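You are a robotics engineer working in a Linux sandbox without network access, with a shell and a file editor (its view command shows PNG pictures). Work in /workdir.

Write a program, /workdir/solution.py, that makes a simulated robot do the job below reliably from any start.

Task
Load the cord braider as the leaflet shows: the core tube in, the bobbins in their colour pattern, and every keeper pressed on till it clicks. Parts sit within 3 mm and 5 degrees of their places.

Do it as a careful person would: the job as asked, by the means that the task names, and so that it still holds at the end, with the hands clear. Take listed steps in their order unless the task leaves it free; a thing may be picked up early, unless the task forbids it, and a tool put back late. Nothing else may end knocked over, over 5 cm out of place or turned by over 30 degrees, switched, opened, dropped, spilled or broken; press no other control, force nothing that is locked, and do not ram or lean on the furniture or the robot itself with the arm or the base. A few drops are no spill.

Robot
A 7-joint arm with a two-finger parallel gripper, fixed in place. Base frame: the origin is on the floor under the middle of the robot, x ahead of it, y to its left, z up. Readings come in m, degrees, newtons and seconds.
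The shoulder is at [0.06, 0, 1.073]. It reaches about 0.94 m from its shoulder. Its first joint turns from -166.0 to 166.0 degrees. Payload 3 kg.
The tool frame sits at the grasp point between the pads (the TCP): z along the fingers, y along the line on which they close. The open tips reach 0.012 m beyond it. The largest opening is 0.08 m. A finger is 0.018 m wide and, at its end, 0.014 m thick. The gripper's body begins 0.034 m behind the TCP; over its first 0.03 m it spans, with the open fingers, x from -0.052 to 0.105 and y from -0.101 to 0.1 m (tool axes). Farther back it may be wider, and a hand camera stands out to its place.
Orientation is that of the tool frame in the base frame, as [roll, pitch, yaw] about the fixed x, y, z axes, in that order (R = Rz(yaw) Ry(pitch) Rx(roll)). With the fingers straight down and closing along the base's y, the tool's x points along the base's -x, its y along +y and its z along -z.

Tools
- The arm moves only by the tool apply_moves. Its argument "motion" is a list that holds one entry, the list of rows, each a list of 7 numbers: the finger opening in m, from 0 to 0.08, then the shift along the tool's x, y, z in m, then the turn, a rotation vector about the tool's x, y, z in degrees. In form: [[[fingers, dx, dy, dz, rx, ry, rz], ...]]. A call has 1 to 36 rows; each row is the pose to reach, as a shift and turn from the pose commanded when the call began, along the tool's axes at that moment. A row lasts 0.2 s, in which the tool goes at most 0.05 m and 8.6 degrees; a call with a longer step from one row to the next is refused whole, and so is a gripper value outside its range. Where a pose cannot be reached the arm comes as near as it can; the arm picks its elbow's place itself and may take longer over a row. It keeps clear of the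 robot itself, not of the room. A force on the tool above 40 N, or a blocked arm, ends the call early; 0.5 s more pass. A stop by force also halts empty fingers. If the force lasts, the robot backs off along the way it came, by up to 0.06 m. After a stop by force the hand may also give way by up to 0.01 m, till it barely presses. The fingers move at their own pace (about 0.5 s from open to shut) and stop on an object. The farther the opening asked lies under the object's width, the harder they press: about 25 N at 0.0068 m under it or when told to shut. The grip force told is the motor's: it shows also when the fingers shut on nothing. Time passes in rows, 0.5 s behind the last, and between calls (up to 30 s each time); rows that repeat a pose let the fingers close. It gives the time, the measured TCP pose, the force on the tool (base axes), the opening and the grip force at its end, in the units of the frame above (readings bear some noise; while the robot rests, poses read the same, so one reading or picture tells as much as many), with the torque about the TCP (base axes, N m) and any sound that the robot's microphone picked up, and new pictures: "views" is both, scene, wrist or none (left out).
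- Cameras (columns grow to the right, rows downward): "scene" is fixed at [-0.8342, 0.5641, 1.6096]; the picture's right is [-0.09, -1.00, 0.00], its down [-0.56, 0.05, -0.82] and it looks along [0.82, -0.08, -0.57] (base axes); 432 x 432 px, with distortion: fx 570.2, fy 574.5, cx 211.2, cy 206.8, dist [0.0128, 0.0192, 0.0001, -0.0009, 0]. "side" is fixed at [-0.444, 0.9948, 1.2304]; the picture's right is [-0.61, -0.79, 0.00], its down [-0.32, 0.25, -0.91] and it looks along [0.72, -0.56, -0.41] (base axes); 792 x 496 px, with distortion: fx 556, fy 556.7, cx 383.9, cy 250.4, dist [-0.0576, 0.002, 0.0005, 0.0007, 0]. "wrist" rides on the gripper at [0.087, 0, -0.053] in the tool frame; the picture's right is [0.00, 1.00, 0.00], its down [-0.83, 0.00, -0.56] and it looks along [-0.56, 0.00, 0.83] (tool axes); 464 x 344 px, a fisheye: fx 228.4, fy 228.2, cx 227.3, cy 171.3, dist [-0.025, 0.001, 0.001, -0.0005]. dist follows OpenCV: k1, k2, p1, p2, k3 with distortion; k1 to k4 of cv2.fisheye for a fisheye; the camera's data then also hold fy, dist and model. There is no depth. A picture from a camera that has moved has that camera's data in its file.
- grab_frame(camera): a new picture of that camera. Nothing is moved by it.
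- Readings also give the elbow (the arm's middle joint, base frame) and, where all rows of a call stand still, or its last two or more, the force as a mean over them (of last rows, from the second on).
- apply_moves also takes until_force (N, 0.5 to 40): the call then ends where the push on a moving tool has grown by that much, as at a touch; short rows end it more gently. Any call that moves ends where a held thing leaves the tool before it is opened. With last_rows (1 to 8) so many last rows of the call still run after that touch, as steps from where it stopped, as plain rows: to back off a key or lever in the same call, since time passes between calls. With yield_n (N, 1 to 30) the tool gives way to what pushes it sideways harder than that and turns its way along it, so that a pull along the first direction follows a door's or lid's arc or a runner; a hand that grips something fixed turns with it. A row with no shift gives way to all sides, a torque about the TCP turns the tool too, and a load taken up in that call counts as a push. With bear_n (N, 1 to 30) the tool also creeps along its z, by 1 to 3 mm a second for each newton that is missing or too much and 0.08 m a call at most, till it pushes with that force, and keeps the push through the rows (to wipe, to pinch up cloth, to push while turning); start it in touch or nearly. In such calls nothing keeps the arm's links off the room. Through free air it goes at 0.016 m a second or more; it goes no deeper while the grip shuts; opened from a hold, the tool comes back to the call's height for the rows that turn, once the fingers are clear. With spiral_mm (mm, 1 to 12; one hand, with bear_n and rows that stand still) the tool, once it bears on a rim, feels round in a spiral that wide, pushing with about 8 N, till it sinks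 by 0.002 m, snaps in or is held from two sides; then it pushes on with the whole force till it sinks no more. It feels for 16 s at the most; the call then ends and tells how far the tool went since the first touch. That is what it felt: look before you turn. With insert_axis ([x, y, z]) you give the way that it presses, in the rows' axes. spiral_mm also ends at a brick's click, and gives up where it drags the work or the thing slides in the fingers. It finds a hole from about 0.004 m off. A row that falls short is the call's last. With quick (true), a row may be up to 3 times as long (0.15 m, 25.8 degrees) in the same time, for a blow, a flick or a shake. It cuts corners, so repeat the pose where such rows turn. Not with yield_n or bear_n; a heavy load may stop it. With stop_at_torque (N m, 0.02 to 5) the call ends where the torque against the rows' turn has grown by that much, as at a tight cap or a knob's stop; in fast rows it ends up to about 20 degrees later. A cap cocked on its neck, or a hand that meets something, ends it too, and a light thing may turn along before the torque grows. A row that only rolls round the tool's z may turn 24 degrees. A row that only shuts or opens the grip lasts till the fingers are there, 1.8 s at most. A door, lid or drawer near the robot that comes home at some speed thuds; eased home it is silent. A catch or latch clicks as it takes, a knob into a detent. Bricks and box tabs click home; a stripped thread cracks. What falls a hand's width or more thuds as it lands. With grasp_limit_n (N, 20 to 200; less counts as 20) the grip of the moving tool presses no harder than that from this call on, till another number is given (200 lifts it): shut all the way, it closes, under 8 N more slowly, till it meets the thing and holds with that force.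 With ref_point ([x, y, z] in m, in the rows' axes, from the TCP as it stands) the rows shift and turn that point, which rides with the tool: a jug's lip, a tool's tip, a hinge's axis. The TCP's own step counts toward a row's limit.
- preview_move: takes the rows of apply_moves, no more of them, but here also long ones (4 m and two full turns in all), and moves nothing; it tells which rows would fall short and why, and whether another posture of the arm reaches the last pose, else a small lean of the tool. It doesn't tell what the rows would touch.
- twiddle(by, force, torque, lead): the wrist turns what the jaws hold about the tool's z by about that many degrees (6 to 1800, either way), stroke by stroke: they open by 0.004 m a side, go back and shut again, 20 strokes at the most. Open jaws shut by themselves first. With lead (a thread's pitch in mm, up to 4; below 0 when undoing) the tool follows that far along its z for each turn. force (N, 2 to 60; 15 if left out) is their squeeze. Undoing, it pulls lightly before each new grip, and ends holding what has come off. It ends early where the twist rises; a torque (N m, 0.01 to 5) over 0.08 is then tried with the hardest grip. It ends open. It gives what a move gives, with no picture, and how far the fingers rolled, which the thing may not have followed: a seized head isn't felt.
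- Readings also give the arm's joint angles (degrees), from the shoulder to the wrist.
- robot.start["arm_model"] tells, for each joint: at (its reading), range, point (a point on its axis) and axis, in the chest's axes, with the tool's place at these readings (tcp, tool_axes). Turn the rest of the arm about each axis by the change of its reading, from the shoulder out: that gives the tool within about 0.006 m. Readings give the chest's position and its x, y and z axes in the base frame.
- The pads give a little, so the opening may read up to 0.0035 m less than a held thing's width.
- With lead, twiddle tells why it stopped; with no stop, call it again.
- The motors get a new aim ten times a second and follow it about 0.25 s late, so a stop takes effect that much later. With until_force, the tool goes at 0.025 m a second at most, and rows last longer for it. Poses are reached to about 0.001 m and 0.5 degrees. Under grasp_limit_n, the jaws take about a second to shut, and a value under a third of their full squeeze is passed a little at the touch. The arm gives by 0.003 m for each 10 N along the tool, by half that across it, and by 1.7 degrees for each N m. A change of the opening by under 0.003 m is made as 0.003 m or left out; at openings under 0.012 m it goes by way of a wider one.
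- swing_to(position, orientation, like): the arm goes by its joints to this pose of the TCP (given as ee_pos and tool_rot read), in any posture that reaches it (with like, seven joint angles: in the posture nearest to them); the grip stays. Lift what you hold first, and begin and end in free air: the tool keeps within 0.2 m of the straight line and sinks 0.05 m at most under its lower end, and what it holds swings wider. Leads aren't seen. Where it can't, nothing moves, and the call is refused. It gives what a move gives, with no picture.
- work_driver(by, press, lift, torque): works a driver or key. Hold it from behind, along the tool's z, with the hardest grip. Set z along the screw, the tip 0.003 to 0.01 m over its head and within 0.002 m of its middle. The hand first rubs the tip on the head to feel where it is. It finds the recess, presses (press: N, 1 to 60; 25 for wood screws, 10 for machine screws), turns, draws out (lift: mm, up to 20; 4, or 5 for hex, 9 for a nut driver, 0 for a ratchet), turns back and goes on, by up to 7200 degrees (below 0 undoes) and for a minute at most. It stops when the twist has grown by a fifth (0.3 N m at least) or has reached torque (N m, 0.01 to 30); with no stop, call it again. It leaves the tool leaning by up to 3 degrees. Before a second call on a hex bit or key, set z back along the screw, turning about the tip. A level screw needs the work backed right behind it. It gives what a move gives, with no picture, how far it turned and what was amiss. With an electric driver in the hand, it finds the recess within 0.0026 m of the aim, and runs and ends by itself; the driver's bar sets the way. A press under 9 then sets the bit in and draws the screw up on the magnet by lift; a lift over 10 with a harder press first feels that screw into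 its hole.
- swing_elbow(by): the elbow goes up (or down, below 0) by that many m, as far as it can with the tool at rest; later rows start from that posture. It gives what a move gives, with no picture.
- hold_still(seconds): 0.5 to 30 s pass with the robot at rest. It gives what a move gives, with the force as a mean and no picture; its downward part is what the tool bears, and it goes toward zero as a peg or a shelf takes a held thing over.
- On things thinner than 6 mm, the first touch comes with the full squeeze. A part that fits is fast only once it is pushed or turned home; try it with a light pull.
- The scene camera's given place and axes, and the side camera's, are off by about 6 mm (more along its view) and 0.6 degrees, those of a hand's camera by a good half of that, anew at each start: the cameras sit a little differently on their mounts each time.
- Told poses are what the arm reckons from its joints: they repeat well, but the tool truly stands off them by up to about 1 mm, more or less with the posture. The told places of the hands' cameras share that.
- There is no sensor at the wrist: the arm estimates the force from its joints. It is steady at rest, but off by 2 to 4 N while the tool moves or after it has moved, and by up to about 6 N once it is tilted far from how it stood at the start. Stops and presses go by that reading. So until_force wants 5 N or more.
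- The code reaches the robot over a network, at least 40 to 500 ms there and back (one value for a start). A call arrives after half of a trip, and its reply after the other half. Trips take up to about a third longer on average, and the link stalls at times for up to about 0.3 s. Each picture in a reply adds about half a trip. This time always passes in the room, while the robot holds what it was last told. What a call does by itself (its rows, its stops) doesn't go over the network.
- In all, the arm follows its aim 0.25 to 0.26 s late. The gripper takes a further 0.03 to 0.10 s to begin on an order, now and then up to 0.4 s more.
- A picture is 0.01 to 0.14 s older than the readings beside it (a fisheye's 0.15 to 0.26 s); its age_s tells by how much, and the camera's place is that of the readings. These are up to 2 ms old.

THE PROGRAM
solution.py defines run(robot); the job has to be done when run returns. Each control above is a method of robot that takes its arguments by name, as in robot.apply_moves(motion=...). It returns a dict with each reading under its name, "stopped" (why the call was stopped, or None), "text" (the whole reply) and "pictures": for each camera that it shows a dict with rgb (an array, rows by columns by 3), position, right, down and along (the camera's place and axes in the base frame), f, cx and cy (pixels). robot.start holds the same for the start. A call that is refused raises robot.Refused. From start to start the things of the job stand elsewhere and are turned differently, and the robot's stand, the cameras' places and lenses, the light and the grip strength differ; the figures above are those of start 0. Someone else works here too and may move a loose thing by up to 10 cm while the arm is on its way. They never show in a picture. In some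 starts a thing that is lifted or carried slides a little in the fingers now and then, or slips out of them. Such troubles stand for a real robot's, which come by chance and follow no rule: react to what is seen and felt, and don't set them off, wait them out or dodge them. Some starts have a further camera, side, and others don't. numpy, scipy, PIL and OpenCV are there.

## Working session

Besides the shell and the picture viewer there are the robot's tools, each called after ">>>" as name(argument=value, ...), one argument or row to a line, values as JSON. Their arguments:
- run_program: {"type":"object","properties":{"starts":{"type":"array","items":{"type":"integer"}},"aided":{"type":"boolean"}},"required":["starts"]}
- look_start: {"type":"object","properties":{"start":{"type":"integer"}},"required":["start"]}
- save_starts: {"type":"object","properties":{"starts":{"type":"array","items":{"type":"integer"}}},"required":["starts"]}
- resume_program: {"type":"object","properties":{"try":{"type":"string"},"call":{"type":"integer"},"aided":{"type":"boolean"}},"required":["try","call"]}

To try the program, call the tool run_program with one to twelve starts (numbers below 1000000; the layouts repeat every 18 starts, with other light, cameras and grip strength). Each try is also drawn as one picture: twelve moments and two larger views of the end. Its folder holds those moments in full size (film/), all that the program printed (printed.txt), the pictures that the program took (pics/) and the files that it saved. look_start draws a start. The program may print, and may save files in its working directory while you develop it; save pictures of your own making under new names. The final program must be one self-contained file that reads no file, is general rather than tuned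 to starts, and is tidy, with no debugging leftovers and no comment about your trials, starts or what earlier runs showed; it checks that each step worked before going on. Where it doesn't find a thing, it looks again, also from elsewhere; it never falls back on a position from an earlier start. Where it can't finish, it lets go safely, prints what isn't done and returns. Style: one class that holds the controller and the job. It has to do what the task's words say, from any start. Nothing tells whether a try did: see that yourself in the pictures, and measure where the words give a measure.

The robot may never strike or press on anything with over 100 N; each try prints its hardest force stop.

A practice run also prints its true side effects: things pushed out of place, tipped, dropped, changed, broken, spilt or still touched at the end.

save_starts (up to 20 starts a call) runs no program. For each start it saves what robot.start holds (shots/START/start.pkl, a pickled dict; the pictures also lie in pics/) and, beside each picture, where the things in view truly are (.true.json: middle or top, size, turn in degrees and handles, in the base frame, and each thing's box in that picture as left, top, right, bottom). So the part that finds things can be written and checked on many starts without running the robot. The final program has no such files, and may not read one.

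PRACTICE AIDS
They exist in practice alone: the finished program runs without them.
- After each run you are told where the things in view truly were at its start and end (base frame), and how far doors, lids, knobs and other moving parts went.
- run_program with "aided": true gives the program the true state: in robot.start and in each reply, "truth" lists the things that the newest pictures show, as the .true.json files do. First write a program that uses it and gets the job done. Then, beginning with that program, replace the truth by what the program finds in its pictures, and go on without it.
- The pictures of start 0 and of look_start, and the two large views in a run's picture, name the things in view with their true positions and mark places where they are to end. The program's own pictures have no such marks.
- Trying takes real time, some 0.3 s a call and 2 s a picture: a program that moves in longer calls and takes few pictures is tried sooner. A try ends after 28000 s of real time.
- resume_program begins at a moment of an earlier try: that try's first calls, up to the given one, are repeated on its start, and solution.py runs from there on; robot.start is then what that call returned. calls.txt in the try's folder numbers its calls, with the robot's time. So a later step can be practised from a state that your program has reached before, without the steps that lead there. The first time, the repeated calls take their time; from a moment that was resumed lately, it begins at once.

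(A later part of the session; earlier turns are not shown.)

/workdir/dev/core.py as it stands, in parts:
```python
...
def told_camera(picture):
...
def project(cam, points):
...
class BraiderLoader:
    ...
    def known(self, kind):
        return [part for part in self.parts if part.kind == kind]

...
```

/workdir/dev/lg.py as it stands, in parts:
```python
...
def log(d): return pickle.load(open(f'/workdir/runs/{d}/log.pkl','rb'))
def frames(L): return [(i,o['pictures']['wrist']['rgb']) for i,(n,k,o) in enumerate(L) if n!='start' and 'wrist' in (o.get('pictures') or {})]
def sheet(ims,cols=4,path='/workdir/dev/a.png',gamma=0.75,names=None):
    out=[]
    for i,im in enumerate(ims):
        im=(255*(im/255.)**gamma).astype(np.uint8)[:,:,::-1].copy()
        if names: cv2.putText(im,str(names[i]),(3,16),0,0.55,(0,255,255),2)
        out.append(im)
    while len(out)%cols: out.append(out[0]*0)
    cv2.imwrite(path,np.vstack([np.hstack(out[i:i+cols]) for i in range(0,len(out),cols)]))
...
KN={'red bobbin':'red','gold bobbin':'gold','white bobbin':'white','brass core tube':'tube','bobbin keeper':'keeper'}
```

>>> run_program(
  starts=[12,13,14,15,16,17,18,19,21,22,23,24],
  aided=true,
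)

```text
start 12: the program ran to its end; ended at 752 s after 572 calls; force stops 0; side effects: none; picture: runs/013_start12/film.png
truly, at the start (base frame, m): red bobbin middle [0.17, 0.687, 0.766], turned -46.0 degrees; gold bobbin middle [0.078, 0.665, 0.766], turned 120.0 degrees; red bobbin middle [0.137, 0.599, 0.766], turned -23.0 degrees; white bobbin middle [0.301, 0.721, 0.766], turned 97.0 degrees; red bobbin middle [0.396, 0.802, 0.766], turned 14.0 degrees; red bobbin middle [0.098, 0.738, 0.766], turned -27.0 degrees; gold bobbin middle [0.384, 0.696, 0.766], turned 35.0 degrees; red bobbin middle [0.249, 0.843, 0.766], turned 31.0 degrees; brass core tube middle [0.709, 0.334, 0.775], turned -45.0 degrees; bobbin keeper middle [0.348, 0.337, 0.748], turned 36.0 degrees; bobbin keeper middle [0.284, 0.406, 0.748], turned -39.0 degrees; bobbin keeper middle [0.744, 0.389, 0.748], turned -12.0 degrees; bobbin keeper middle [0.577, 0.563, 0.748], turned 172.0 degrees; bobbin keeper middle [0.774, 0.297, 0.748], turned -71.0 degrees; bobbin keeper middle [0.647, 0.357, 0.748], turned -63.0 degrees; bobbin keeper middle [0.64, 0.56, 0.748], turned -3.0 degrees
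truly, at the end (base frame, m): red bobbin middle [0.408, 0.57, 0.822], turned -69.0 degrees; gold bobbin middle [0.408, 0.445, 0.822], turned 86.0 degrees; red bobbin middle [0.483, 0.583, 0.822], turned -52.0 degrees; white bobbin middle [0.472, 0.507, 0.822], turned 79.0 degrees; red bobbin middle [0.483, 0.431, 0.822], turned -2.0 degrees; red bobbin middle [0.345, 0.506, 0.822], turned -52.0 degrees; gold bobbin middle [0.333, 0.583, 0.822], turned 35.0 degrees; red bobbin middle [0.332, 0.431, 0.822], turned 12.0 degrees; brass core tube middle [0.407, 0.507, 0.793], turned -32.0 degrees; bobbin keeper middle [0.484, 0.583, 0.858], turned 40.0 degrees; bobbin keeper middle [0.484, 0.431, 0.858], turned -54.0 degrees; bobbin keeper middle [0.332, 0.431, 0.858], turned -8.0 degrees; bobbin keeper middle [0.568, 0.64, 0.748], turned 175.0 degrees; bobbin keeper middle [0.332, 0.583, 0.858], turned -28.0 degrees; bobbin keeper middle [0.408, 0.57, 0.858], turned -35.0 degrees; bobbin keeper middle [0.408, 0.444, 0.858], turned 5.0 degrees
Not done: a keeper could not be put in 16
cpu 67.4 calls 573

start 13: the program ran to its end; ended at 791 s after 604 calls; force stops 0; side effects: none; picture: runs/013_start13/film.png
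truly, at the start (base frame, m): red bobbin middle [0.079, 0.641, 0.766], turned 47.0 degrees; gold bobbin middle [0.325, 0.694, 0.766], turned 157.0 degrees; red bobbin middle [0.097, 0.48, 0.766], turned -73.0 degrees; white bobbin middle [0.256, 0.658, 0.766], turned -95.0 degrees; red bobbin middle [0.129, 0.561, 0.766], turned -75.0 degrees; red bobbin middle [0.031, 0.591, 0.766], turned -164.0 degrees; gold bobbin middle [0.143, 0.806, 0.766], turned -160.0 degrees; red bobbin middle [0.19, 0.629, 0.766], turned -128.0 degrees; brass core tube middle [0.602, 0.299, 0.775], turned -45.0 degrees; bobbin keeper middle [0.503, 0.211, 0.748], turned -128.0 degrees; bobbin keeper middle [0.412, 0.26, 0.748], turned -11.0 degrees; bobbin keeper middle [0.299, 0.293, 0.748], turned -30.0 degrees; bobbin keeper middle [0.129, 0.428, 0.748], turned -60.0 degrees; bobbin keeper middle [0.503, 0.285, 0.748], turned 65.0 degrees; bobbin keeper middle [0.6, 0.226, 0.748], turned 172.0 degrees; bobbin keeper middle [0.48, 0.42, 0.748], turned 72.0 degrees
truly, at the end (base frame, m): red bobbin middle [0.239, 0.471, 0.822], turned 28.0 degrees; gold bobbin middle [0.226, 0.548, 0.822], turned 161.0 degrees; red bobbin middle [0.302, 0.534, 0.822], turned -93.0 degrees; white bobbin middle [0.365, 0.472, 0.822], turned -111.0 degrees; red bobbin middle [0.377, 0.548, 0.822], turned -97.0 degrees; red bobbin middle [0.226, 0.396, 0.822], turned 169.0 degrees; gold bobbin middle [0.302, 0.409, 0.822], turned 177.0 degrees; red bobbin middle [0.247, 0.653, 0.757], turned 47.0 degrees; brass core tube middle [0.302, 0.472, 0.793], turned 23.0 degrees; bobbin keeper middle [0.377, 0.396, 0.858], turned -101.0 degrees; bobbin keeper middle [0.226, 0.396, 0.858], turned 20.0 degrees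; bobbin keeper middle [0.302, 0.535, 0.858], turned -14.0 degrees; bobbin keeper middle [0.377, 0.547, 0.858], turned -85.0 degrees; bobbin keeper middle [0.302, 0.409, 0.858], turned 92.0 degrees; bobbin keeper middle [0.365, 0.472, 0.858], turned -152.0 degrees; bobbin keeper middle [0.226, 0.547, 0.858], turned 95.0 degrees
no red was found
done, clicks 8
cpu 17.7 calls 605

start 14: the program ran to its end; ended at 746 s after 540 calls; force stops 1, the hardest at 40 N; side effects: none; picture: runs/013_start14/film.png
truly, at the start (base frame, m): red bobbin middle [0.723, -0.106, 0.766], turned 70.0 degrees; gold bobbin middle [0.669, -0.216, 0.766], turned -49.0 degrees; red bobbin middle [0.459, -0.063, 0.766], turned 141.0 degrees; white bobbin middle [0.568, 0.018, 0.766], turned -100.0 degrees; red bobbin middle [0.698, 0.197, 0.766], turned 141.0 degrees; red bobbin middle [0.803, -0.136, 0.766], turned -113.0 degrees; gold bobbin middle [0.839, -0.006, 0.766], turned 115.0 degrees; red bobbin middle [0.69, -0.045, 0.766], turned -7.0 degrees; brass core tube middle [0.299, -0.532, 0.775], turned -135.0 degrees; bobbin keeper middle [0.478, -0.405, 0.748], turned 147.0 degrees; bobbin keeper middle [0.54, -0.448, 0.748], turned 175.0 degrees; bobbin keeper middle [0.289, -0.381, 0.748], turned -122.0 degrees; bobbin keeper middle [0.174, -0.325, 0.748], turned 12.0 degrees; bobbin keeper middle [0.368, -0.109, 0.748], turned 20.0 degrees; bobbin keeper middle [0.292, -0.203, 0.748], turned -79.0 degrees; bobbin keeper middle [0.198, -0.534, 0.748], turned 169.0 degrees
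truly, at the end (base frame, m): red bobbin middle [0.534, -0.231, 0.822], turned 54.0 degrees; gold bobbin middle [0.705, -0.187, 0.757], turned -43.0 degrees; red bobbin middle [0.548, -0.307, 0.822], turned 116.0 degrees; white bobbin middle [0.471, -0.294, 0.822], turned -137.0 degrees; red bobbin middle [0.395, -0.307, 0.822], turned 82.0 degrees; red bobbin middle [0.396, -0.156, 0.822], turned -127.0 degrees; gold bobbin middle [0.547, -0.155, 0.822], turned 98.0 degrees; red bobbin middle [0.471, -0.168, 0.822], turned -25.0 degrees; brass core tube middle [0.471, -0.231, 0.793], turned -118.0 degrees; bobbin keeper middle [0.547, -0.307, 0.858], turned 158.0 degrees; bobbin keeper middle [0.472, -0.168, 0.858], turned -164.0 degrees; bobbin keeper middle [0.396, -0.155, 0.858], turned -89.0 degrees; bobbin keeper middle [0.409, -0.231, 0.858], turned 52.0 degrees; bobbin keeper middle [0.472, -0.294, 0.858], turned 9.0 degrees; bobbin keeper middle [0.535, -0.231, 0.858], turned -64.0 degrees; bobbin keeper middle [0.396, -0.307, 0.858], turned -159.0 degrees
no gold was found
done, clicks 8
cpu 39.4 calls 541

start 15: the program ran to its end; ended at 129 s after 75 calls; force stops 0; side effects: none; picture: runs/013_start15/film.png
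truly, at the start (base frame, m): red bobbin middle [0.194, 0.332, 0.766], turned 168.0 degrees; gold bobbin middle [0.395, 0.574, 0.766], turned 110.0 degrees; red bobbin middle [0.114, 0.547, 0.766], turned -126.0 degrees; white bobbin middle [0.229, 0.62, 0.766], turned 52.0 degrees; red bobbin middle [0.353, 0.481, 0.766], turned 83.0 degrees; red bobbin middle [0.004, 0.646, 0.766], turned 59.0 degrees; gold bobbin middle [-0.007, 0.515, 0.766], turned -164.0 degrees; red bobbin middle [0.573, 0.309, 0.766], turned -160.0 degrees; brass core tube middle [0.673, 0.157, 0.775], turned -45.0 degrees; bobbin keeper middle [0.533, 0.26, 0.748], turned -126.0 degrees; bobbin keeper middle [0.562, -0.035, 0.748], turned 141.0 degrees; bobbin keeper middle [0.53, 0.09, 0.748], turned 46.0 degrees; bobbin keeper middle [0.575, 0.042, 0.748], turned 13.0 degrees; bobbin keeper middle [0.48, 0.095, 0.748], turned 121.0 degrees; bobbin keeper middle [0.668, 0.289, 0.748], turned -91.0 degrees; bobbin keeper middle [0.472, 0.501, 0.748], turned 38.0 degrees
truly, at the end (base frame, m): red bobbin middle [0.194, 0.332, 0.766], turned 168.0 degrees; gold bobbin middle [0.395, 0.574, 0.766], turned 110.0 degrees; red bobbin middle [0.114, 0.547, 0.766], turned -126.0 degrees; white bobbin middle [0.229, 0.62, 0.766], turned 52.0 degrees; red bobbin middle [0.353, 0.481, 0.766], turned 83.0 degrees; red bobbin middle [0.004, 0.646, 0.766], turned 59.0 degrees; gold bobbin middle [-0.007, 0.515, 0.766], turned -164.0 degrees; red bobbin middle [0.573, 0.309, 0.766], turned -160.0 degrees; brass core tube middle [0.715, 0.12, 0.747], turned -19.0 degrees; bobbin keeper middle [0.533, 0.26, 0.748], turned -126.0 degrees; bobbin keeper middle [0.562, -0.035, 0.748], turned 141.0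 degrees; bobbin keeper middle [0.53, 0.09, 0.748], turned 46.0 degrees; bobbin keeper middle [0.575, 0.042, 0.748], turned 13.0 degrees; bobbin keeper middle [0.48, 0.095, 0.748], turned 121.0 degrees; bobbin keeper middle [0.668, 0.289, 0.748], turned -91.0 degrees; bobbin keeper middle [0.472, 0.501, 0.748], turned 38.0 degrees
Not done: no tube was found 0
cpu 6.0 calls 76

start 16: the program ran to its end; ended at 814 s after 621 calls; force stops 0; side effects: none; picture: runs/013_start16/film.png
truly, at the start (base frame, m): red bobbin middle [0.599, 0.528, 0.766], turned 122.0 degrees; gold bobbin middle [0.518, 0.398, 0.766], turned -126.0 degrees; red bobbin middle [0.517, 0.591, 0.766], turned 156.0 degrees; white bobbin middle [0.766, 0.452, 0.766], turned -73.0 degrees; red bobbin middle [0.602, 0.659, 0.766], turned -150.0 degrees; red bobbin middle [0.736, 0.566, 0.766], turned -107.0 degrees; gold bobbin middle [0.725, 0.378, 0.766], turned 6.0 degrees; red bobbin middle [0.678, 0.464, 0.766], turned 141.0 degrees; brass core tube middle [0.737, -0.115, 0.775], turned -90.0 degrees; bobbin keeper middle [0.738, 0.017, 0.748], turned -78.0 degrees; bobbin keeper middle [0.553, -0.094, 0.748], turned -155.0 degrees; bobbin keeper middle [0.623, -0.156, 0.748], turned -12.0 degrees; bobbin keeper middle [0.808, -0.159, 0.748], turned -150.0 degrees; bobbin keeper middle [0.577, -0.009, 0.748], turned -45.0 degrees; bobbin keeper middle [0.681, 0.006, 0.748], turned -123.0 degrees; bobbin keeper middle [0.529, 0.089, 0.748], turned 56.0 degrees
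truly, at the end (base frame, m): red bobbin middle [0.691, 0.264, 0.822], turned 109.0 degrees; gold bobbin middle [0.602, 0.175, 0.822], turned -156.0 degrees; red bobbin middle [0.538, 0.549, 0.757], turned -155.0 degrees; white bobbin middle [0.691, 0.176, 0.822], turned -91.0 degrees; red bobbin middle [0.603, 0.264, 0.822], turned -175.0 degrees; red bobbin middle [0.539, 0.219, 0.822], turned -122.0 degrees; gold bobbin middle [0.647, 0.327, 0.822], turned 6.0 degrees; red bobbin middle [0.754, 0.22, 0.822], turned 119.0 degrees; brass core tube middle [0.647, 0.22, 0.793], turned -86.0 degrees; bobbin keeper middle [0.647, 0.327, 0.858], turned -51.0 degrees; bobbin keeper middle [0.54, 0.22, 0.858], turned -131.0 degrees; bobbin keeper middle [0.602, 0.175, 0.858], turned 22.0 degrees; bobbin keeper middle [0.767, 0.031, 0.748], turned -149.0 degrees; bobbin keeper middle [0.602, 0.265, 0.858], turned -22.0 degrees; bobbin keeper middle [0.692, 0.265, 0.858], turned -106.0 degrees; bobbin keeper middle [0.754, 0.22, 0.858], turned 60.0 degrees
no red was found
Not done: no keeper was found 15
cpu 18.6 calls 622

start 17: the program ran to its end; ended at 858 s after 582 calls; force stops 1, the hardest at 40 N; side effects: none; picture: runs/013_start17/film.png
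truly, at the start (base frame, m): red bobbin middle [0.631, 0.591, 0.766], turned -24.0 degrees; gold bobbin middle [0.365, 0.623, 0.766], turned -18.0 degrees; red bobbin middle [0.521, 0.477, 0.766], turned 164.0 degrees; white bobbin middle [0.687, 0.366, 0.766], turned -167.0 degrees; red bobbin middle [0.506, 0.408, 0.766], turned -4.0 degrees; red bobbin middle [0.527, 0.653, 0.766], turned -47.0 degrees; gold bobbin middle [0.585, 0.388, 0.766], turned 129.0 degrees; red bobbin middle [0.401, 0.384, 0.766], turned 130.0 degrees; brass core tube middle [0.587, -0.115, 0.775], turned -90.0 degrees; bobbin keeper middle [0.493, -0.056, 0.748], turned 107.0 degrees; bobbin keeper middle [0.763, -0.034, 0.748], turned 84.0 degrees; bobbin keeper middle [0.675, 0.137, 0.748], turned -61.0 degrees; bobbin keeper middle [0.504, -0.119, 0.748], turned 94.0 degrees; bobbin keeper middle [0.392, 0.077, 0.748], turned -127.0 degrees; bobbin keeper middle [0.424, 0.026, 0.748], turned -83.0 degrees; bobbin keeper middle [0.548, -0.034, 0.748], turned 100.0 degrees
truly, at the end (base frame, m): red bobbin middle [0.497, 0.113, 0.822], turned -56.0 degrees; gold bobbin middle [0.453, 0.176, 0.822], turned -59.0 degrees; red bobbin middle [0.453, 0.264, 0.822], turned 152.0 degrees; white bobbin middle [0.541, 0.176, 0.822], turned -178.0 degrees; red bobbin middle [0.541, 0.264, 0.822], turned -12.0 degrees; red bobbin middle [0.39, 0.219, 0.822], turned -69.0 degrees; gold bobbin middle [0.497, 0.327, 0.822], turned 130.0 degrees; red bobbin middle [0.604, 0.22, 0.822], turned 102.0 degrees; brass core tube middle [0.497, 0.219, 0.793], turned -81.0 degrees; bobbin keeper middle [0.452, 0.175, 0.858], turned 144.0 degrees; bobbin keeper middle [0.542, 0.175, 0.858], turned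 104.0 degrees; bobbin keeper middle [0.542, 0.264, 0.858], turned -44.0 degrees; bobbin keeper middle [0.497, 0.113, 0.858], turned 124.0 degrees; bobbin keeper middle [0.604, 0.22, 0.858], turned -126.0 degrees; bobbin keeper middle [0.453, 0.264, 0.858], turned -53.0 degrees; bobbin keeper middle [0.39, 0.22, 0.858], turned 137.0 degrees
done, clicks 8
cpu 17.7 calls 583

start 18: the program ran to its end; ended at 814 s after 600 calls; force stops 0; side effects: none; picture: runs/013_start18/film.png
truly, at the start (base frame, m): red bobbin middle [0.028, 0.603, 0.766], turned 7.0 degrees; gold bobbin middle [-0.022, 0.679, 0.766], turned -35.0 degrees; red bobbin middle [0.138, 0.558, 0.766], turned 116.0 degrees; white bobbin middle [0.27, 0.773, 0.766], turned 148.0 degrees; red bobbin middle [0.3, 0.84, 0.766], turned -144.0 degrees; red bobbin middle [0.142, 0.406, 0.766], turned -125.0 degrees; gold bobbin middle [0.065, 0.837, 0.766], turned -92.0 degrees; red bobbin middle [0.08, 0.745, 0.766], turned -165.0 degrees; brass core tube middle [0.602, 0.298, 0.775], turned -45.0 degrees; bobbin keeper middle [0.505, 0.497, 0.748], turned -147.0 degrees; bobbin keeper middle [0.508, 0.188, 0.748], turned -46.0 degrees; bobbin keeper middle [0.692, 0.301, 0.748], turned 161.0 degrees; bobbin keeper middle [0.608, 0.183, 0.748], turned -7.0 degrees; bobbin keeper middle [0.656, 0.211, 0.748], turned 30.0 degrees; bobbin keeper middle [0.41, 0.276, 0.748], turned 50.0 degrees; bobbin keeper middle [0.459, 0.363, 0.748], turned -97.0 degrees
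truly, at the end (base frame, m): red bobbin middle [0.239, 0.471, 0.822], turned -17.0 degrees; gold bobbin middle [0.226, 0.547, 0.822], turned -58.0 degrees; red bobbin middle [0.302, 0.534, 0.822], turned 98.0 degrees; white bobbin middle [0.365, 0.472, 0.822], turned 127.0 degrees; red bobbin middle [0.378, 0.395, 0.822], turned -174.0 degrees; red bobbin middle [0.377, 0.548, 0.822], turned -144.0 degrees; gold bobbin middle [0.303, 0.409, 0.822], turned -123.0 degrees; red bobbin middle [0.226, 0.395, 0.822], turned 173.0 degrees; brass core tube middle [0.302, 0.471, 0.793], turned 24.0 degrees; bobbin keeper middle [0.302, 0.535, 0.858], turned -130.0 degrees; bobbin keeper middle [0.226, 0.396, 0.858], turned -3.0 degrees; bobbin keeper middle [0.378, 0.396, 0.858], turned -174.0 degrees; bobbin keeper middle [0.302, 0.409, 0.858], turned 32.0 degrees; bobbin keeper middle [0.365, 0.472, 0.858], turned 66.0 degrees; bobbin keeper middle [0.226, 0.547, 0.858], turned 84.0 degrees; bobbin keeper middle [0.378, 0.547, 0.858], turned -90.0 degrees
done, clicks 8
cpu 17.1 calls 601

start 19: the program ran to its end; ended at 765 s after 562 calls; force stops 0; side effects: none; picture: runs/013_start19/film.png
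truly, at the start (base frame, m): red bobbin middle [0.155, 0.682, 0.766], turned -30.0 degrees; gold bobbin middle [0.107, 0.599, 0.766], turned -12.0 degrees; red bobbin middle [-0.011, 0.775, 0.766], turned -25.0 degrees; white bobbin middle [0.051, 0.712, 0.766], turned -33.0 degrees; red bobbin middle [0.361, 0.74, 0.766], turned 154.0 degrees; red bobbin middle [0.198, 0.757, 0.766], turned -173.0 degrees; gold bobbin middle [0.252, 0.827, 0.766], turned -57.0 degrees; red bobbin middle [-0.094, 0.76, 0.766], turned -103.0 degrees; brass core tube middle [0.602, 0.369, 0.775], turned -45.0 degrees; bobbin keeper middle [0.531, 0.476, 0.748], turned -136.0 degrees; bobbin keeper middle [0.469, 0.565, 0.748], turned 19.0 degrees; bobbin keeper middle [0.389, 0.317, 0.748], turned 146.0 degrees; bobbin keeper middle [0.543, 0.3, 0.748], turned 138.0 degrees; bobbin keeper middle [0.626, 0.537, 0.748], turned -177.0 degrees; bobbin keeper middle [0.328, 0.296, 0.748], turned 170.0 degrees; bobbin keeper middle [0.625, 0.469, 0.748], turned 78.0 degrees
truly, at the end (base frame, m): red bobbin middle [0.377, 0.618, 0.822], turned -54.0 degrees; gold bobbin middle [0.226, 0.617, 0.822], turned -23.0 degrees; red bobbin middle [0.239, 0.542, 0.822], turned -46.0 degrees; white bobbin middle [0.365, 0.542, 0.822], turned -63.0 degrees; red bobbin middle [0.306, 0.774, 0.757], turned 14.0 degrees; red bobbin middle [0.303, 0.605, 0.822], turned 176.0 degrees; gold bobbin middle [0.302, 0.48, 0.822], turned -86.0 degrees; red bobbin middle [0.226, 0.466, 0.822], turned -134.0 degrees; brass core tube middle [0.302, 0.542, 0.793], turned -38.0 degrees; bobbin keeper middle [0.302, 0.605, 0.858], turned -113.0 degrees; bobbin keeper middle [0.378, 0.618, 0.858], turned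 27.0 degrees; bobbin keeper middle [0.226, 0.618, 0.858], turned 177.0 degrees; bobbin keeper middle [0.365, 0.542, 0.858], turned 163.0 degrees; bobbin keeper middle [0.302, 0.479, 0.858], turned -162.0 degrees; bobbin keeper middle [0.239, 0.542, 0.858], turned -167.0 degrees; bobbin keeper middle [0.378, 0.467, 0.858], turned 94.0 degrees
no red was found
done, clicks 8
cpu 16.8 calls 563

start 21: the program ran to its end; ended at 947 s after 704 calls; force stops 0; side effects: none; picture: runs/013_start21/film.png
truly, at the start (base frame, m): red bobbin middle [0.611, 0.605, 0.766], turned -94.0 degrees; gold bobbin middle [0.832, 0.258, 0.766], turned -138.0 degrees; red bobbin middle [0.552, 0.331, 0.766], turned 137.0 degrees; white bobbin middle [0.593, 0.512, 0.766], turned 126.0 degrees; red bobbin middle [0.719, 0.406, 0.766], turned -135.0 degrees; red bobbin middle [0.675, 0.494, 0.766], turned -141.0 degrees; gold bobbin middle [0.502, 0.072, 0.766], turned -5.0 degrees; red bobbin middle [0.75, 0.307, 0.766], turned -123.0 degrees; brass core tube middle [0.737, -0.165, 0.775], turned -90.0 degrees; bobbin keeper middle [0.745, -0.113, 0.748], turned 85.0 degrees; bobbin keeper middle [0.637, -0.256, 0.748], turned 137.0 degrees; bobbin keeper middle [0.553, -0.082, 0.748], turned -93.0 degrees; bobbin keeper middle [0.844, 0.027, 0.748], turned 38.0 degrees; bobbin keeper middle [0.83, -0.039, 0.748], turned -69.0 degrees; bobbin keeper middle [0.632, -0.095, 0.748], turned 76.0 degrees; bobbin keeper middle [0.611, 0.0, 0.748], turned -23.0 degrees
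truly, at the end (base frame, m): red bobbin middle [0.647, 0.063, 0.822], turned -134.0 degrees; gold bobbin middle [0.602, 0.125, 0.822], turned -143.0 degrees; red bobbin middle [0.691, 0.214, 0.822], turned 119.0 degrees; white bobbin middle [0.691, 0.125, 0.822], turned 93.0 degrees; red bobbin middle [0.602, 0.215, 0.822], turned -145.0 degrees; red bobbin middle [0.539, 0.17, 0.822], turned -161.0 degrees; gold bobbin middle [0.647, 0.277, 0.822], turned 11.0 degrees; red bobbin middle [0.754, 0.17, 0.822], turned -132.0 degrees; brass core tube middle [0.647, 0.169, 0.793], turned -80.0 degrees; bobbin keeper middle [0.745, -0.113, 0.748], turned 85.0 degrees; bobbin keeper middle [0.54, 0.17, 0.858], turned -168.0 degrees; bobbin keeper middle [0.647, 0.277, 0.858], turned -60.0 degrees; bobbin keeper middle [0.692, 0.215, 0.858], turned 60.0 degrees; bobbin keeper middle [0.602, 0.215, 0.858], turned -50.0 degrees; bobbin keeper middle [0.529, -0.07, 0.75], turned -179.0 degrees; bobbin keeper middle [0.611, 0.0, 0.748], turned -23.0 degrees
Not done: a keeper could not be put in 14
cpu 34.1 calls 705

start 22: the program ran to its end; ended at 929 s after 536 calls; force stops 1, the hardest at 41 N; side effects: none; picture: runs/013_start22/film.png
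truly, at the start (base frame, m): red bobbin middle [0.272, 0.565, 0.766], turned 92.0 degrees; gold bobbin middle [0.38, 0.632, 0.766], turned 117.0 degrees; red bobbin middle [0.248, 0.33, 0.766], turned 101.0 degrees; white bobbin middle [0.315, 0.499, 0.766], turned 33.0 degrees; red bobbin middle [0.426, 0.591, 0.766], turned 109.0 degrees; red bobbin middle [0.215, 0.431, 0.766], turned -95.0 degrees; gold bobbin middle [0.284, 0.407, 0.766], turned 76.0 degrees; red bobbin middle [0.142, 0.648, 0.766], turned 141.0 degrees; brass core tube middle [0.744, 0.157, 0.775], turned -45.0 degrees; bobbin keeper middle [0.666, 0.154, 0.748], turned -88.0 degrees; bobbin keeper middle [0.564, 0.174, 0.748], turned 39.0 degrees; bobbin keeper middle [0.837, 0.243, 0.748], turned -2.0 degrees; bobbin keeper middle [0.588, 0.451, 0.748], turned 57.0 degrees; bobbin keeper middle [0.578, 0.122, 0.748], turned 115.0 degrees; bobbin keeper middle [0.714, 0.21, 0.748], turned -44.0 degrees; bobbin keeper middle [0.321, 0.231, 0.748], turned 85.0 degrees
truly, at the end (base frame, m): red bobbin middle [0.368, 0.254, 0.822], turned 63.0 degrees; gold bobbin middle [0.443, 0.267, 0.822], turned 91.0 degrees; red bobbin middle [0.519, 0.406, 0.822], turned 81.0 degrees; white bobbin middle [0.506, 0.33, 0.822], turned 6.0 degrees; red bobbin middle [0.38, 0.331, 0.822], turned 96.0 degrees; red bobbin middle [0.443, 0.393, 0.822], turned -121.0 degrees; gold bobbin middle [0.368, 0.407, 0.822], turned 67.0 degrees; red bobbin middle [0.519, 0.254, 0.822], turned 87.0 degrees; brass core tube middle [0.443, 0.33, 0.793], turned -17.0 degrees; bobbin keeper middle [0.38, 0.33, 0.858], turned -62.0 degrees; bobbin keeper middle [0.519, 0.406, 0.858], turned 68.0 degrees; bobbin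 keeper middle [0.443, 0.267, 0.858], turned 15.0 degrees; bobbin keeper middle [0.368, 0.406, 0.858], turned 150.0 degrees; bobbin keeper middle [0.368, 0.255, 0.858], turned -23.0 degrees; bobbin keeper middle [0.519, 0.255, 0.858], turned 75.0 degrees; bobbin keeper middle [0.443, 0.393, 0.858], turned -180.0 degrees
Not done: no keeper can be reached 16
cpu 91.0 calls 537

start 23: the program ran to its end; ended at 802 s after 550 calls; force stops 0; side effects: none; picture: runs/013_start23/film.png
truly, at the start (base frame, m): red bobbin middle [0.334, 0.652, 0.766], turned 63.0 degrees; gold bobbin middle [0.156, 0.654, 0.766], turned -23.0 degrees; red bobbin middle [-0.011, 0.615, 0.766], turned 19.0 degrees; white bobbin middle [0.164, 0.82, 0.766], turned 3.0 degrees; red bobbin middle [0.284, 0.683, 0.766], turned -49.0 degrees; red bobbin middle [0.131, 0.559, 0.766], turned -8.0 degrees; gold bobbin middle [0.259, 0.306, 0.766], turned -77.0 degrees; red bobbin middle [-0.083, 0.726, 0.766], turned 43.0 degrees; brass core tube middle [0.602, 0.298, 0.775], turned -45.0 degrees; bobbin keeper middle [0.467, 0.389, 0.748], turned -159.0 degrees; bobbin keeper middle [0.359, 0.278, 0.748], turned -143.0 degrees; bobbin keeper middle [0.533, 0.391, 0.748], turned -103.0 degrees; bobbin keeper middle [0.518, 0.224, 0.748], turned 39.0 degrees; bobbin keeper middle [0.294, 0.263, 0.748], turned -54.0 degrees; bobbin keeper middle [0.465, 0.28, 0.748], turned 26.0 degrees; bobbin keeper middle [0.779, 0.389, 0.748], turned 45.0 degrees
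truly, at the end (base frame, m): red bobbin middle [0.352, 0.671, 0.757], turned 129.0 degrees; gold bobbin middle [0.302, 0.408, 0.822], turned -44.0 degrees; red bobbin middle [0.239, 0.471, 0.822], turned -10.0 degrees; white bobbin middle [0.365, 0.471, 0.822], turned -27.0 degrees; red bobbin middle [0.302, 0.534, 0.822], turned -58.0 degrees; red bobbin middle [0.378, 0.547, 0.822], turned -30.0 degrees; gold bobbin middle [0.226, 0.548, 0.822], turned -60.0 degrees; red bobbin middle [0.226, 0.395, 0.822], turned 11.0 degrees; brass core tube middle [0.303, 0.472, 0.793], turned 24.0 degrees; bobbin keeper middle [0.378, 0.547, 0.858], turned -143.0 degrees; bobbin keeper middle [0.226, 0.547, 0.858], turned -113.0 degrees; bobbin keeper middle [0.226, 0.396, 0.858], turned -76.0 degrees; bobbin keeper middle [0.378, 0.396, 0.858], turned 64.0 degrees; bobbin keeper middle [0.239, 0.472, 0.858], turned -33.0 degrees; bobbin keeper middle [0.302, 0.409, 0.858], turned 66.0 degrees; bobbin keeper middle [0.365, 0.472, 0.858], turned 73.0 degrees
no red was found
done, clicks 8
cpu 16.1 calls 551

start 24: the program ran to its end; ended at 169 s after 141 calls; force stops 0; side effects: none; picture: runs/013_start24/film.png
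truly, at the start (base frame, m): red bobbin middle [0.568, 0.556, 0.766], turned 148.0 degrees; gold bobbin middle [0.66, 0.449, 0.766], turned 12.0 degrees; red bobbin middle [0.699, 0.389, 0.766], turned -84.0 degrees; white bobbin middle [0.776, 0.338, 0.766], turned 63.0 degrees; red bobbin middle [0.566, 0.375, 0.766], turned -8.0 degrees; red bobbin middle [0.422, 0.21, 0.766], turned -109.0 degrees; gold bobbin middle [0.493, 0.285, 0.766], turned -49.0 degrees; red bobbin middle [0.726, 0.274, 0.766], turned -67.0 degrees; brass core tube middle [0.687, -0.215, 0.775], turned -90.0 degrees; bobbin keeper middle [0.444, -0.191, 0.748], turned -70.0 degrees; bobbin keeper middle [0.485, -0.04, 0.748], turned 139.0 degrees; bobbin keeper middle [0.68, -0.159, 0.748], turned -151.0 degrees; bobbin keeper middle [0.484, 0.027, 0.748], turned -96.0 degrees; bobbin keeper middle [0.733, -0.03, 0.748], turned 118.0 degrees; bobbin keeper middle [0.662, -0.075, 0.748], turned 108.0 degrees; bobbin keeper middle [0.763, 0.05, 0.748], turned -94.0 degrees
truly, at the end (base frame, m): red bobbin middle [0.568, 0.556, 0.766], turned 148.0 degrees; gold bobbin middle [0.66, 0.449, 0.766], turned 12.0 degrees; red bobbin middle [0.699, 0.389, 0.766], turned -84.0 degrees; white bobbin middle [0.776, 0.338, 0.766], turned 63.0 degrees; red bobbin middle [0.566, 0.375, 0.766], turned -8.0 degrees; red bobbin middle [0.422, 0.21, 0.766], turned -109.0 degrees; gold bobbin middle [0.493, 0.285, 0.766], turned -49.0 degrees; red bobbin middle [0.726, 0.274, 0.766], turned -67.0 degrees; brass core tube middle [0.579, -0.22, 0.775], turned -101.0 degrees; bobbin keeper middle [0.444, -0.191, 0.748], turned -70.0 degrees; bobbin keeper middle [0.485, -0.04, 0.748], turned 139.0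 degrees; bobbin keeper middle [0.719, -0.253, 0.748], turned 61.0 degrees; bobbin keeper middle [0.68, -0.159, 0.748], turned -151.0 degrees; bobbin keeper middle [0.484, 0.027, 0.748], turned -96.0 degrees; bobbin keeper middle [0.733, -0.03, 0.748], turned 118.0 degrees; bobbin keeper middle [0.662, -0.075, 0.748], turned 108.0 degrees
Not done: no tube was found 0
cpu 7.6 calls 142
```

```bash
cd /workdir; cat > dev/events.py <<'E'
from lg import *
import sys
from scipy.spatial.transform import Rotation
def events(d):
    L=log(d); known=[]; last=None; base=None
    for i,(n,k,o) in enumerate(L):
        T=o.get('truth')
        if not T or 'ee_pos' not in o: continue
        tcp=np.array(o['ee_pos']); R=Rotation.from_euler('xyz',o['tool_rot'],degrees=True).as_matrix()
        gripping=o['finger_force']>5 and o['opening']>0.008
        heldnow=False
        for t in T:
            c=np.array(t['centre']); nm=KN.get(t['name'],t['name'])
            if gripping and np.linalg.norm(c-tcp)<0.045 and abs(o['opening']-t['size'][0])<0.004:
                rel=(c-tcp)@R; heldnow=True
                if base is None: base=(rel,t['tilt'])
                elif np.linalg.norm(rel-base[0])>0.0022 or abs(t['tilt']-base[1])>=3:
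                    print('  ',i,round(o['t'],1),'slide',nm,np.round((rel-base[0])*1000,1),'tilt',t['tilt'],'z',c[2]); base=(rel,t['tilt'])
                continue
            if i==0 or not any(nm==a and np.linalg.norm(c-b)<0.004 for a,b in known):
                known.append((nm,c))
                seated=(abs(c[2]-0.822)<0.003 and nm!='keeper') or (nm=='keeper' and 0.857<c[2]<0.863) or (nm=='tube' and abs(c[2]-0.794)<0.003)
                if i>66 and not (seated and t['tilt']<4): print('  ',i,round(o['t'],1),'new place',nm,c,'tilt',t['tilt'],'tcp',np.round(tcp,3),'open',o['opening'])
        if not gripping: base=None
        if o.get('heard') and o['heard']!='snap': print('  ',i,'heard',o['heard'])
        if o.get('stopped') and 'changed by as much' not in o['stopped']: print('  ',i,round(o['t'],1),'stopped',o['stopped'][:110],np.round(tcp,3))
for d in sys.argv[1:]:
    print(d); events(d)
E
cd dev; python3 events.py $(cd ../runs; ls -d 013*) 012_start7
```

```text
013_start12
   281 369.3 new place keeper [0.568 0.64  0.748] tilt 0 tcp [0.577 0.564 0.775] open 0.0323
013_start13
   84 104.6 new place tube [0.582 0.411 0.775] tilt 0 tcp [0.582 0.411 0.806] open 0.0221
   157 196.7 new place gold [0.192 0.785 0.767] tilt 3 tcp [0.144 0.807 0.839] open 0.0797
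   221 279.1 new place red [0.242 0.648 0.758] tilt 90 tcp [0.19  0.628 0.84 ] open 0.0
   221 279.1 stopped stopped in row 3: the held thing left the tool; the commanded pose is now the measured one [0.19  0.628 0.84 ]
   223 283.2 new place red [0.247 0.653 0.757] tilt 90 tcp [0.129 0.561 0.84 ] open 0.0799
   577 757.5 slide keeper [ 0.3 -0.2  2.6] tilt 2 z 0.871
013_start14
   101 133.6 new place gold [ 0.706 -0.188  0.757] tilt 90 tcp [ 0.669 -0.216  0.931] open 0.0
   101 133.6 stopped stopped in row 4: the held thing left the tool; the commanded pose is now the measured one [ 0.669 -0.216  0.931]
   435 592.9 stopped stopped in row 4: the force on the tool passed its limit at 40 N (the readings are from after the stop); the c [ 0.396 -0.154  0.88 ]
013_start15
   75 128.5 new place tube [0.699 0.125 0.749] tilt 93 tcp [0.674 0.158 0.941] open 0.0
   75 128.5 stopped stopped in row 4: the held thing left the tool; the commanded pose is now the measured one [0.674 0.158 0.941]
013_start16
   83 112.0 new place tube [ 0.687 -0.239  0.775] tilt 0 tcp [ 0.689 -0.24   0.805] open 0.0223
   158 195.4 new place gold [0.61  0.404 0.77 ] tilt 22 tcp [0.518 0.399 0.839] open 0.0799
   159 196.4 new place gold [0.6   0.408 0.766] tilt 0 tcp [0.518 0.399 0.839] open 0.0799
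   225 heard thud
   225 281.9 stopped stopped in row 5: the held thing left the tool; the commanded pose is now the measured one [0.69  0.444 0.934]
   237 296.7 stopped stopped in row 3: the held thing left the tool; the commanded pose is now the measured one [0.6   0.53  0.839]
   301 377.9 new place red [0.538 0.549 0.757] tilt 90 tcp [0.578 0.449 0.934] open 0.0
   301 heard thud
   301 377.9 stopped stopped in row 9: the held thing left the tool; the commanded pose is now the measured one [0.578 0.449 0.934]
   474 616.4 slide keeper [0.1 0.3 2.2] tilt 0 z 0.831
   621 813.5 new place keeper [0.767 0.031 0.748] tilt 0 tcp [0.749 0.075 0.906] open 0.0
   621 heard thud
   621 813.5 stopped stopped in row 10: the held thing left the tool; the commanded pose is now the measured one [0.749 0.075 0.906]
013_start17
   171 241.4 new place red [0.456 0.435 0.766] tilt 0 tcp [0.505 0.41  0.84 ] open 0.0801
   172 242.7 new place red [0.445 0.442 0.766] tilt 0 tcp [0.506 0.409 0.84 ] open 0.0801
   476 699.0 stopped stopped in row 4: the force on the tool passed its limit at 40 N (the readings are from after the stop); the c [0.39 0.22 0.88]
013_start18
013_start19
   156 210.8 new place red [0.101 0.626 0.766] tilt 0 tcp [0.156 0.683 0.838] open 0.0795
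   263 352.3 new place red [0.312 0.775 0.758] tilt 90 tcp [0.362 0.74  0.932] open 0.0
   263 heard thud
   263 352.3 stopped stopped in row 4: the held thing left the tool; the commanded pose is now the measured one [0.362 0.74  0.932]
   265 358.4 new place red [0.306 0.774 0.757] tilt 90 tcp [0.47  0.566 0.84 ] open 0.0798
013_start21
   389 505.2 new place keeper [ 0.728 -0.098  0.75 ] tilt 89 tcp [0.668 0.08  0.903] open 0.0
   389 heard thud
   389 505.2 stopped stopped in row 8: the held thing left the tool; the commanded pose is now the measured one [0.668 0.08  0.903]
   482 637.7 new place keeper [ 0.705 -0.04   0.748] tilt 0 tcp [ 0.625 -0.002  0.905] open 0.0
   482 heard thud
   482 637.7 stopped stopped in row 11: the held thing left the tool; the commanded pose is now the measured one [ 0.625 -0.002  0.905]
   490 651.1 slide keeper [22.   0.4 -2.9] tilt 91 z 0.751
   508 676.9 new place keeper [0.545 0.372 0.75 ] tilt 90 tcp [0.546 0.371 0.754] open 0.0289
   571 768.1 new place keeper [ 0.53  -0.065  0.75 ] tilt 90 tcp [ 0.527 -0.07   0.754] open 0.0287
   585 787.1 new place keeper [ 0.532 -0.067  0.836] tilt 89 tcp [ 0.53  -0.068  0.839] open 0.0169
   587 790.5 new place keeper [0.604 0.127 0.878] tilt 89 tcp [0.602 0.126 0.88 ] open 0.0169
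   594 797.9 new place keeper [0.604 0.127 0.87 ] tilt 89 tcp [0.602 0.126 0.873] open 0.0169
   597 802.2 new place keeper [ 0.527 -0.069  0.828] tilt 89 tcp [ 0.525 -0.069  0.83 ] open 0.0169
   601 808.8 new place keeper [ 0.528 -0.07   0.761] tilt 89 tcp [ 0.526 -0.07   0.764] open 0.0169
   602 810.1 new place keeper [ 0.528 -0.069  0.75 ] tilt 89 tcp [ 0.526 -0.07   0.753] open 0.0169
   614 825.6 new place keeper [ 0.528 -0.07   0.835] tilt 90 tcp [ 0.527 -0.07   0.839] open 0.0169
013_start22
   535 926.6 stopped stopped in row 4: the force on the tool passed its limit at 41 N (the readings are from after the stop); the c [0.514 0.25  0.88 ]
013_start23
   162 236.9 new place red [0.37  0.686 0.771] tilt 36 tcp [0.334 0.652 0.839] open 0.08
   165 238.7 new place red [0.352 0.671 0.757] tilt 90 tcp [0.335 0.652 0.839] open 0.048
013_start24
   83 102.0 new place tube [ 0.577 -0.221  0.775] tilt 0 tcp [ 0.576 -0.221  0.805] open 0.0224
   141 168.6 stopped stopped in row 3: the held thing left the tool; the commanded pose is now the measured one [ 0.576 -0.221  0.861]
012_start7
   300 374.7 new place keeper [ 0.661 -0.211  0.748] tilt 0 tcp [ 0.661 -0.21   0.755] open 0.0283
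   509 629.5 stopped stopped in row 2: the force on the tool passed its limit at 40 N (the readings are from after the stop); the c [ 0.325 -0.306  0.88 ]
```

```bash
cd /workdir/dev; cat > t8.py <<'E'
from lg import *
def crop(L,i,name,pos,size=70,z=4):
    o=L[i][2]; pic=o['pictures']['wrist']
    from core import told_camera, project
    cam=told_camera(pic); u,v=project(cam,np.array(pos))
    im=cv2.getRectSubPix(pic['rgb'],(size,size),(float(u),float(v)))
    return cv2.resize(im,None,fx=z,fy=z,interpolation=cv2.INTER_CUBIC)
ims=[];names=[]
for d in ('013_start21',):
    L=log(d)
    for i,_ in frames(L):
        if i<385: continue
        tcp=np.array(L[i][2]['pictures']['wrist']['position'])
        for t in L[i][2]['truth']:
            if 'keeper' in t['name'] and t['tilt']>20 and np.linalg.norm(t['centre']-tcp)<0.24:
                ims.append(crop(L,i,'k',t['centre'])); names.append(f"{i} t{t['tilt']} {np.linalg.norm(t['centre']-tcp):.2f}")
print(len(ims))
sheet(ims[:18],6,names=names,gamma=0.55)
E
python3 t8.py; grep -n "^4[789]\|^5[0-9][0-9]" ../runs/013_start21/notes.txt | cut -c1-170
```

```text
21
63:476 over keeper [ 0.6373 -0.2557  0.7468] [-3.932  0.   ] room 0.0495 0.0495 moved [0.0004 0.0003] confirmed True 1.0
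64:483 lost keeper 0.0 stopped in row 11: the held thing left the tool; the commanded pose is now the measured one
65:487 over keeper [ 0.729  -0.1002  0.7468] [-38.2744   0.    ] room 0.0094 0.01 moved [-0.0019 -0.0026] confirmed True 0.6833
66:499 hold keeper [ 0.0004  0.0002 -0.0022] [0.0182 0.     0.0002] 0.6364 0.3667
67:501 enter True [0.0006 0.0002 0.0057] [-1.85 -0.78 12.45]
68:510 put down keeper [0.5467 0.3706 0.7468]
69:518 over keeper [ 0.705  -0.0391  0.7468] [81.5072  0.    ] room 0.0306 0.0304 moved [-0.0002  0.0003] confirmed True 0.9667
70:530 hold keeper [ 0.0003  0.0003 -0.0011] [ 0.0096 -0.      0.    ] 1.0 0.3833
71:532 enter True [0.0004 0.0001 0.0003] [-0.84 -1.65  0.02]
72:533 seat True [ 0.0002 -0.0001 -0.0001] [ 1.5  0.2 -1.4]
73:545 press 1 [([-1.0, -1.0, 10.0], np.float64(0.0009), False), ([-1.0, -0.0, 15.0], np.float64(0.0008), False), ([-3.0, -1.0, 21.0], np.float64(0.0008), False), ([-4.0,
74:551 over keeper [0.5461 0.3714 0.7468] [-22.6076   0.    ] room 0.0255 0.0255 moved [ 0.     -0.0001] confirmed True 0
75:561 hold keeper [ 0.0031  0.0003 -0.0034] [0.048  0.     0.0012] 0.6818 0.3667
76:563 enter True [0.0006 0.0005 0.0057] [-3.39 -0.75 14.07]
77:573 put down keeper [ 0.5267 -0.0694  0.7468]
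78:581 over keeper [ 0.5301 -0.0674  0.7468] [11.8383  0.    ] room 0.0473 0.0473 moved [0. 0.] confirmed False 0
79:593 hold keeper [-0.0003 -0.0004 -0.0003] [-0.0012  0.      0.    ] 0.2222 0.3
80:595 enter True [0.0005 0.     0.005 ] [-4.48  0.67 10.7 ]
```

View /workdir/dev/a.png

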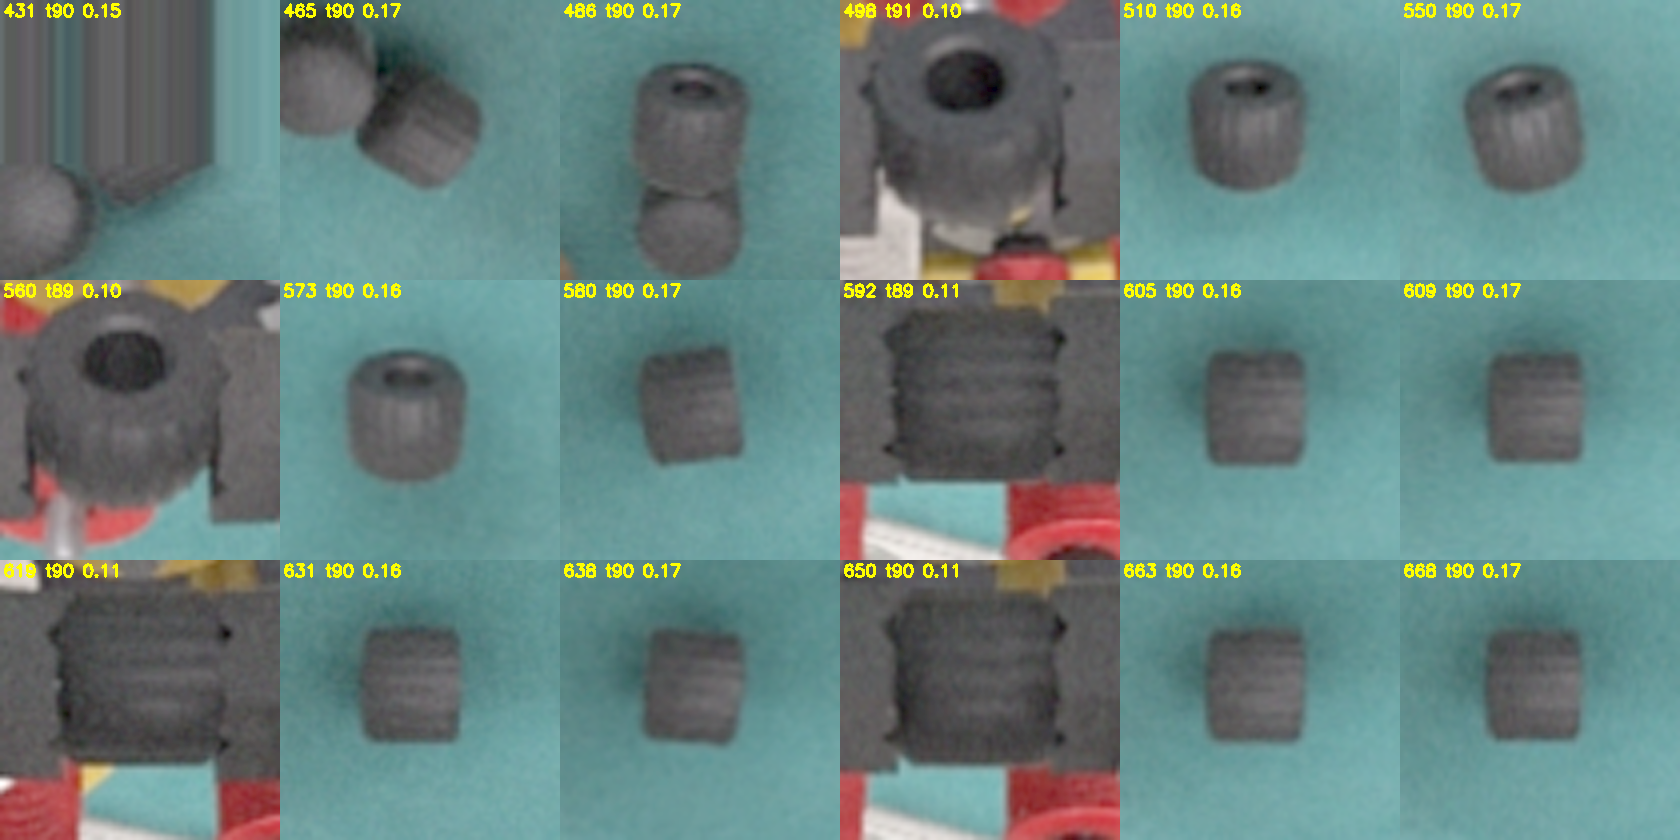

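```bash
cd /workdir/dev; tail -n 12 ../runs/013_start12/notes.txt | cut -c1-150; echo; tail -n 3 ../runs/013_start22/notes.txt | cut -c1-400; echo;  cat ../runs/013_start24/notes.txt | cut -c1-200; grep -h press ../runs/013_start1[47]/notes.txt | sed 's/np.float64//g' | cut -c1-420 | grep "force on"
cat > t8.py <<'E'
from lg import *
ims=[];names=[]
for d,sel in (('013_start12',(-1,)),('013_start22',(-1,)),('013_start24',None),('013_start15',(-1,))):
    L=log(d); F=frames(L)
    if sel is None: F=[f for f in F if f[0]>66]; print([i for i,_ in F]); F=F[:5]+F[-2:]
    else: F=[F[s] for s in sel]
    ims+=[im for _,im in F]; names+=[f'{d[9:]}:{i}' for i,_ in F]
L=log('013_start12'); F=[f for f in frames(L) if 275<f[0]<300][:2]; ims+=[im for _,im in F]; names+=[f'12:{i}' for i,_ in F]
sheet(ims,4,names=names)
E
python3 t8.py
```

```text
442 seat True [ 0.0006  0.0001 -0.0002] [ 4.9 -0.6  1.2]
457 press 1 [([-0.0, -2.0, 8.0], np.float64(0.0007), False), ([-1.0, -3.0, 13.0], np.float64(0.0006), False), ([-1.0, -2.0, 17.0], np.float64(0.0005),
465 over keeper [0.6396 0.5609 0.7479] [69.0551 10.    ] room 0.0063 0.0062 moved [0.     0.0001] confirmed True 1.0
476 hold keeper [-0.0006  0.0003 -0.0013] [ 0.0249  0.     -0.0042] 0.9167 0.4
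478 enter True [ 0.0003 -0.     -0.0004] [ 0.07 -0.25 -0.31]
479 seat True [0.     0.0005 0.0009] [5.7 0.  0.8]
493 press 1 [([-1.0, -1.0, 7.0], np.float64(0.0006), False), ([-1.0, -0.0, 11.0], np.float64(0.0006), False), ([-2.0, -1.0, 15.0], np.float64(0.0005),
499 over keeper [0.2837 0.407  0.7479] [26.2911 25.    ] room 0.0072 0.0065 moved [0.0009 0.0001] confirmed True 1.0
511 hold keeper [-0.0016  0.0002 -0.0007] [ 0.0213 -0.     -0.0096] 1.0 0.45
513 enter True [ 0.0003  0.0003 -0.0002] [-1.67 -0.38  0.52]
514 seat True [ 0.0004 -0.0002  0.0003] [2.7 2.2 1.6]
524 press 1 [([1.0, -1.0, 6.0], np.float64(0.0005), False), ([0.0, -2.0, 11.0], np.float64(0.0004), False), ([-1.0, -4.0, 14.0], np.float64(-0.0005), 

513 enter True [ 0.0002  0.0004 -0.0001] [-2.06 -1.12  1.19]
514 seat True [0.0003 0.0004 0.0003] [-0.4  0.5  3.3]
536 press 1 [([2.0, 1.0, -1.0], np.float64(0.0058), False), ([2.0, 1.0, 1.0], np.float64(0.0036), False), ([2.0, 0.0, 3.0], np.float64(0.0021), False), ([1.0, 0.0, 6.0], np.float64(0.002), False), ([-1.0, -0.0, 11.0], np.float64(0.0016), False), ([-4.0, -1.0, 14.0], np.float64(0.0003), False), ([-3.0, -2.0, 15.0], np.float64(-0.0002), False), ([-3.0, -2.0, 20.0], np.float64(-0.0003), False), ([-4.

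37 pattern ['red', 'red', 'gold', 'red', 'red', 'gold', 'red', 'white'] (np.float32(0.8252267), np.float64(0.36000000000000004), array([-0.073,  0.063]))
66 parts {'tube': [4], 'holder': [4], 'red': [7, 10, 10, 9, 2], 'gold': [9, 8], 'white': [7], 'keeper': [11, 12, 7, 10, 8, 4, 3, 3]}
71 over tube [ 0.6867 -0.2154  0.7747] [0.9835 0.    ] room 0.034 0.034 moved [-0.0006  0.0007] confirmed True 0.5833
85 put down tube [ 0.577  -0.2205  0.7747]
93 over tube [ 0.577  -0.2205  0.7747] [-3.1041  0.    ] room 0.05 0.05 moved [0. 0.] confirmed False 0
107 put down tube [ 0.577  -0.2205  0.7747]
115 over tube [ 0.577  -0.2205  0.7747] [-3.1041  0.    ] room 0.05 0.05 moved [0. 0.] confirmed False 0
129 put down tube [ 0.577  -0.2205  0.7747]
137 over tube [ 0.577  -0.2205  0.7747] [-3.1041  0.    ] room 0.05 0.05 moved [0. 0.] confirmed False 0
142 lost tube 0.0 stopped in row 3: the held thing left the tool; the commanded pose is now the measured one
436 press 1 [([-4.0, 1.0, 12.0], (0.0004), False)] -0.0001 stopped in row 4: the force on the tool passed its limit at 40 N (the readings are from after the stop); the commanded pose is now the measured one
477 press 1 [([-4.0, -3.0, 11.0], (0.0004), False)] -0.0004 stopped in row 4: the force on the tool passed its limit at 40 N (the readings are from after the stop); the commanded pose is now the measured one
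[70, 85, 92, 107, 114, 129, 136]
```

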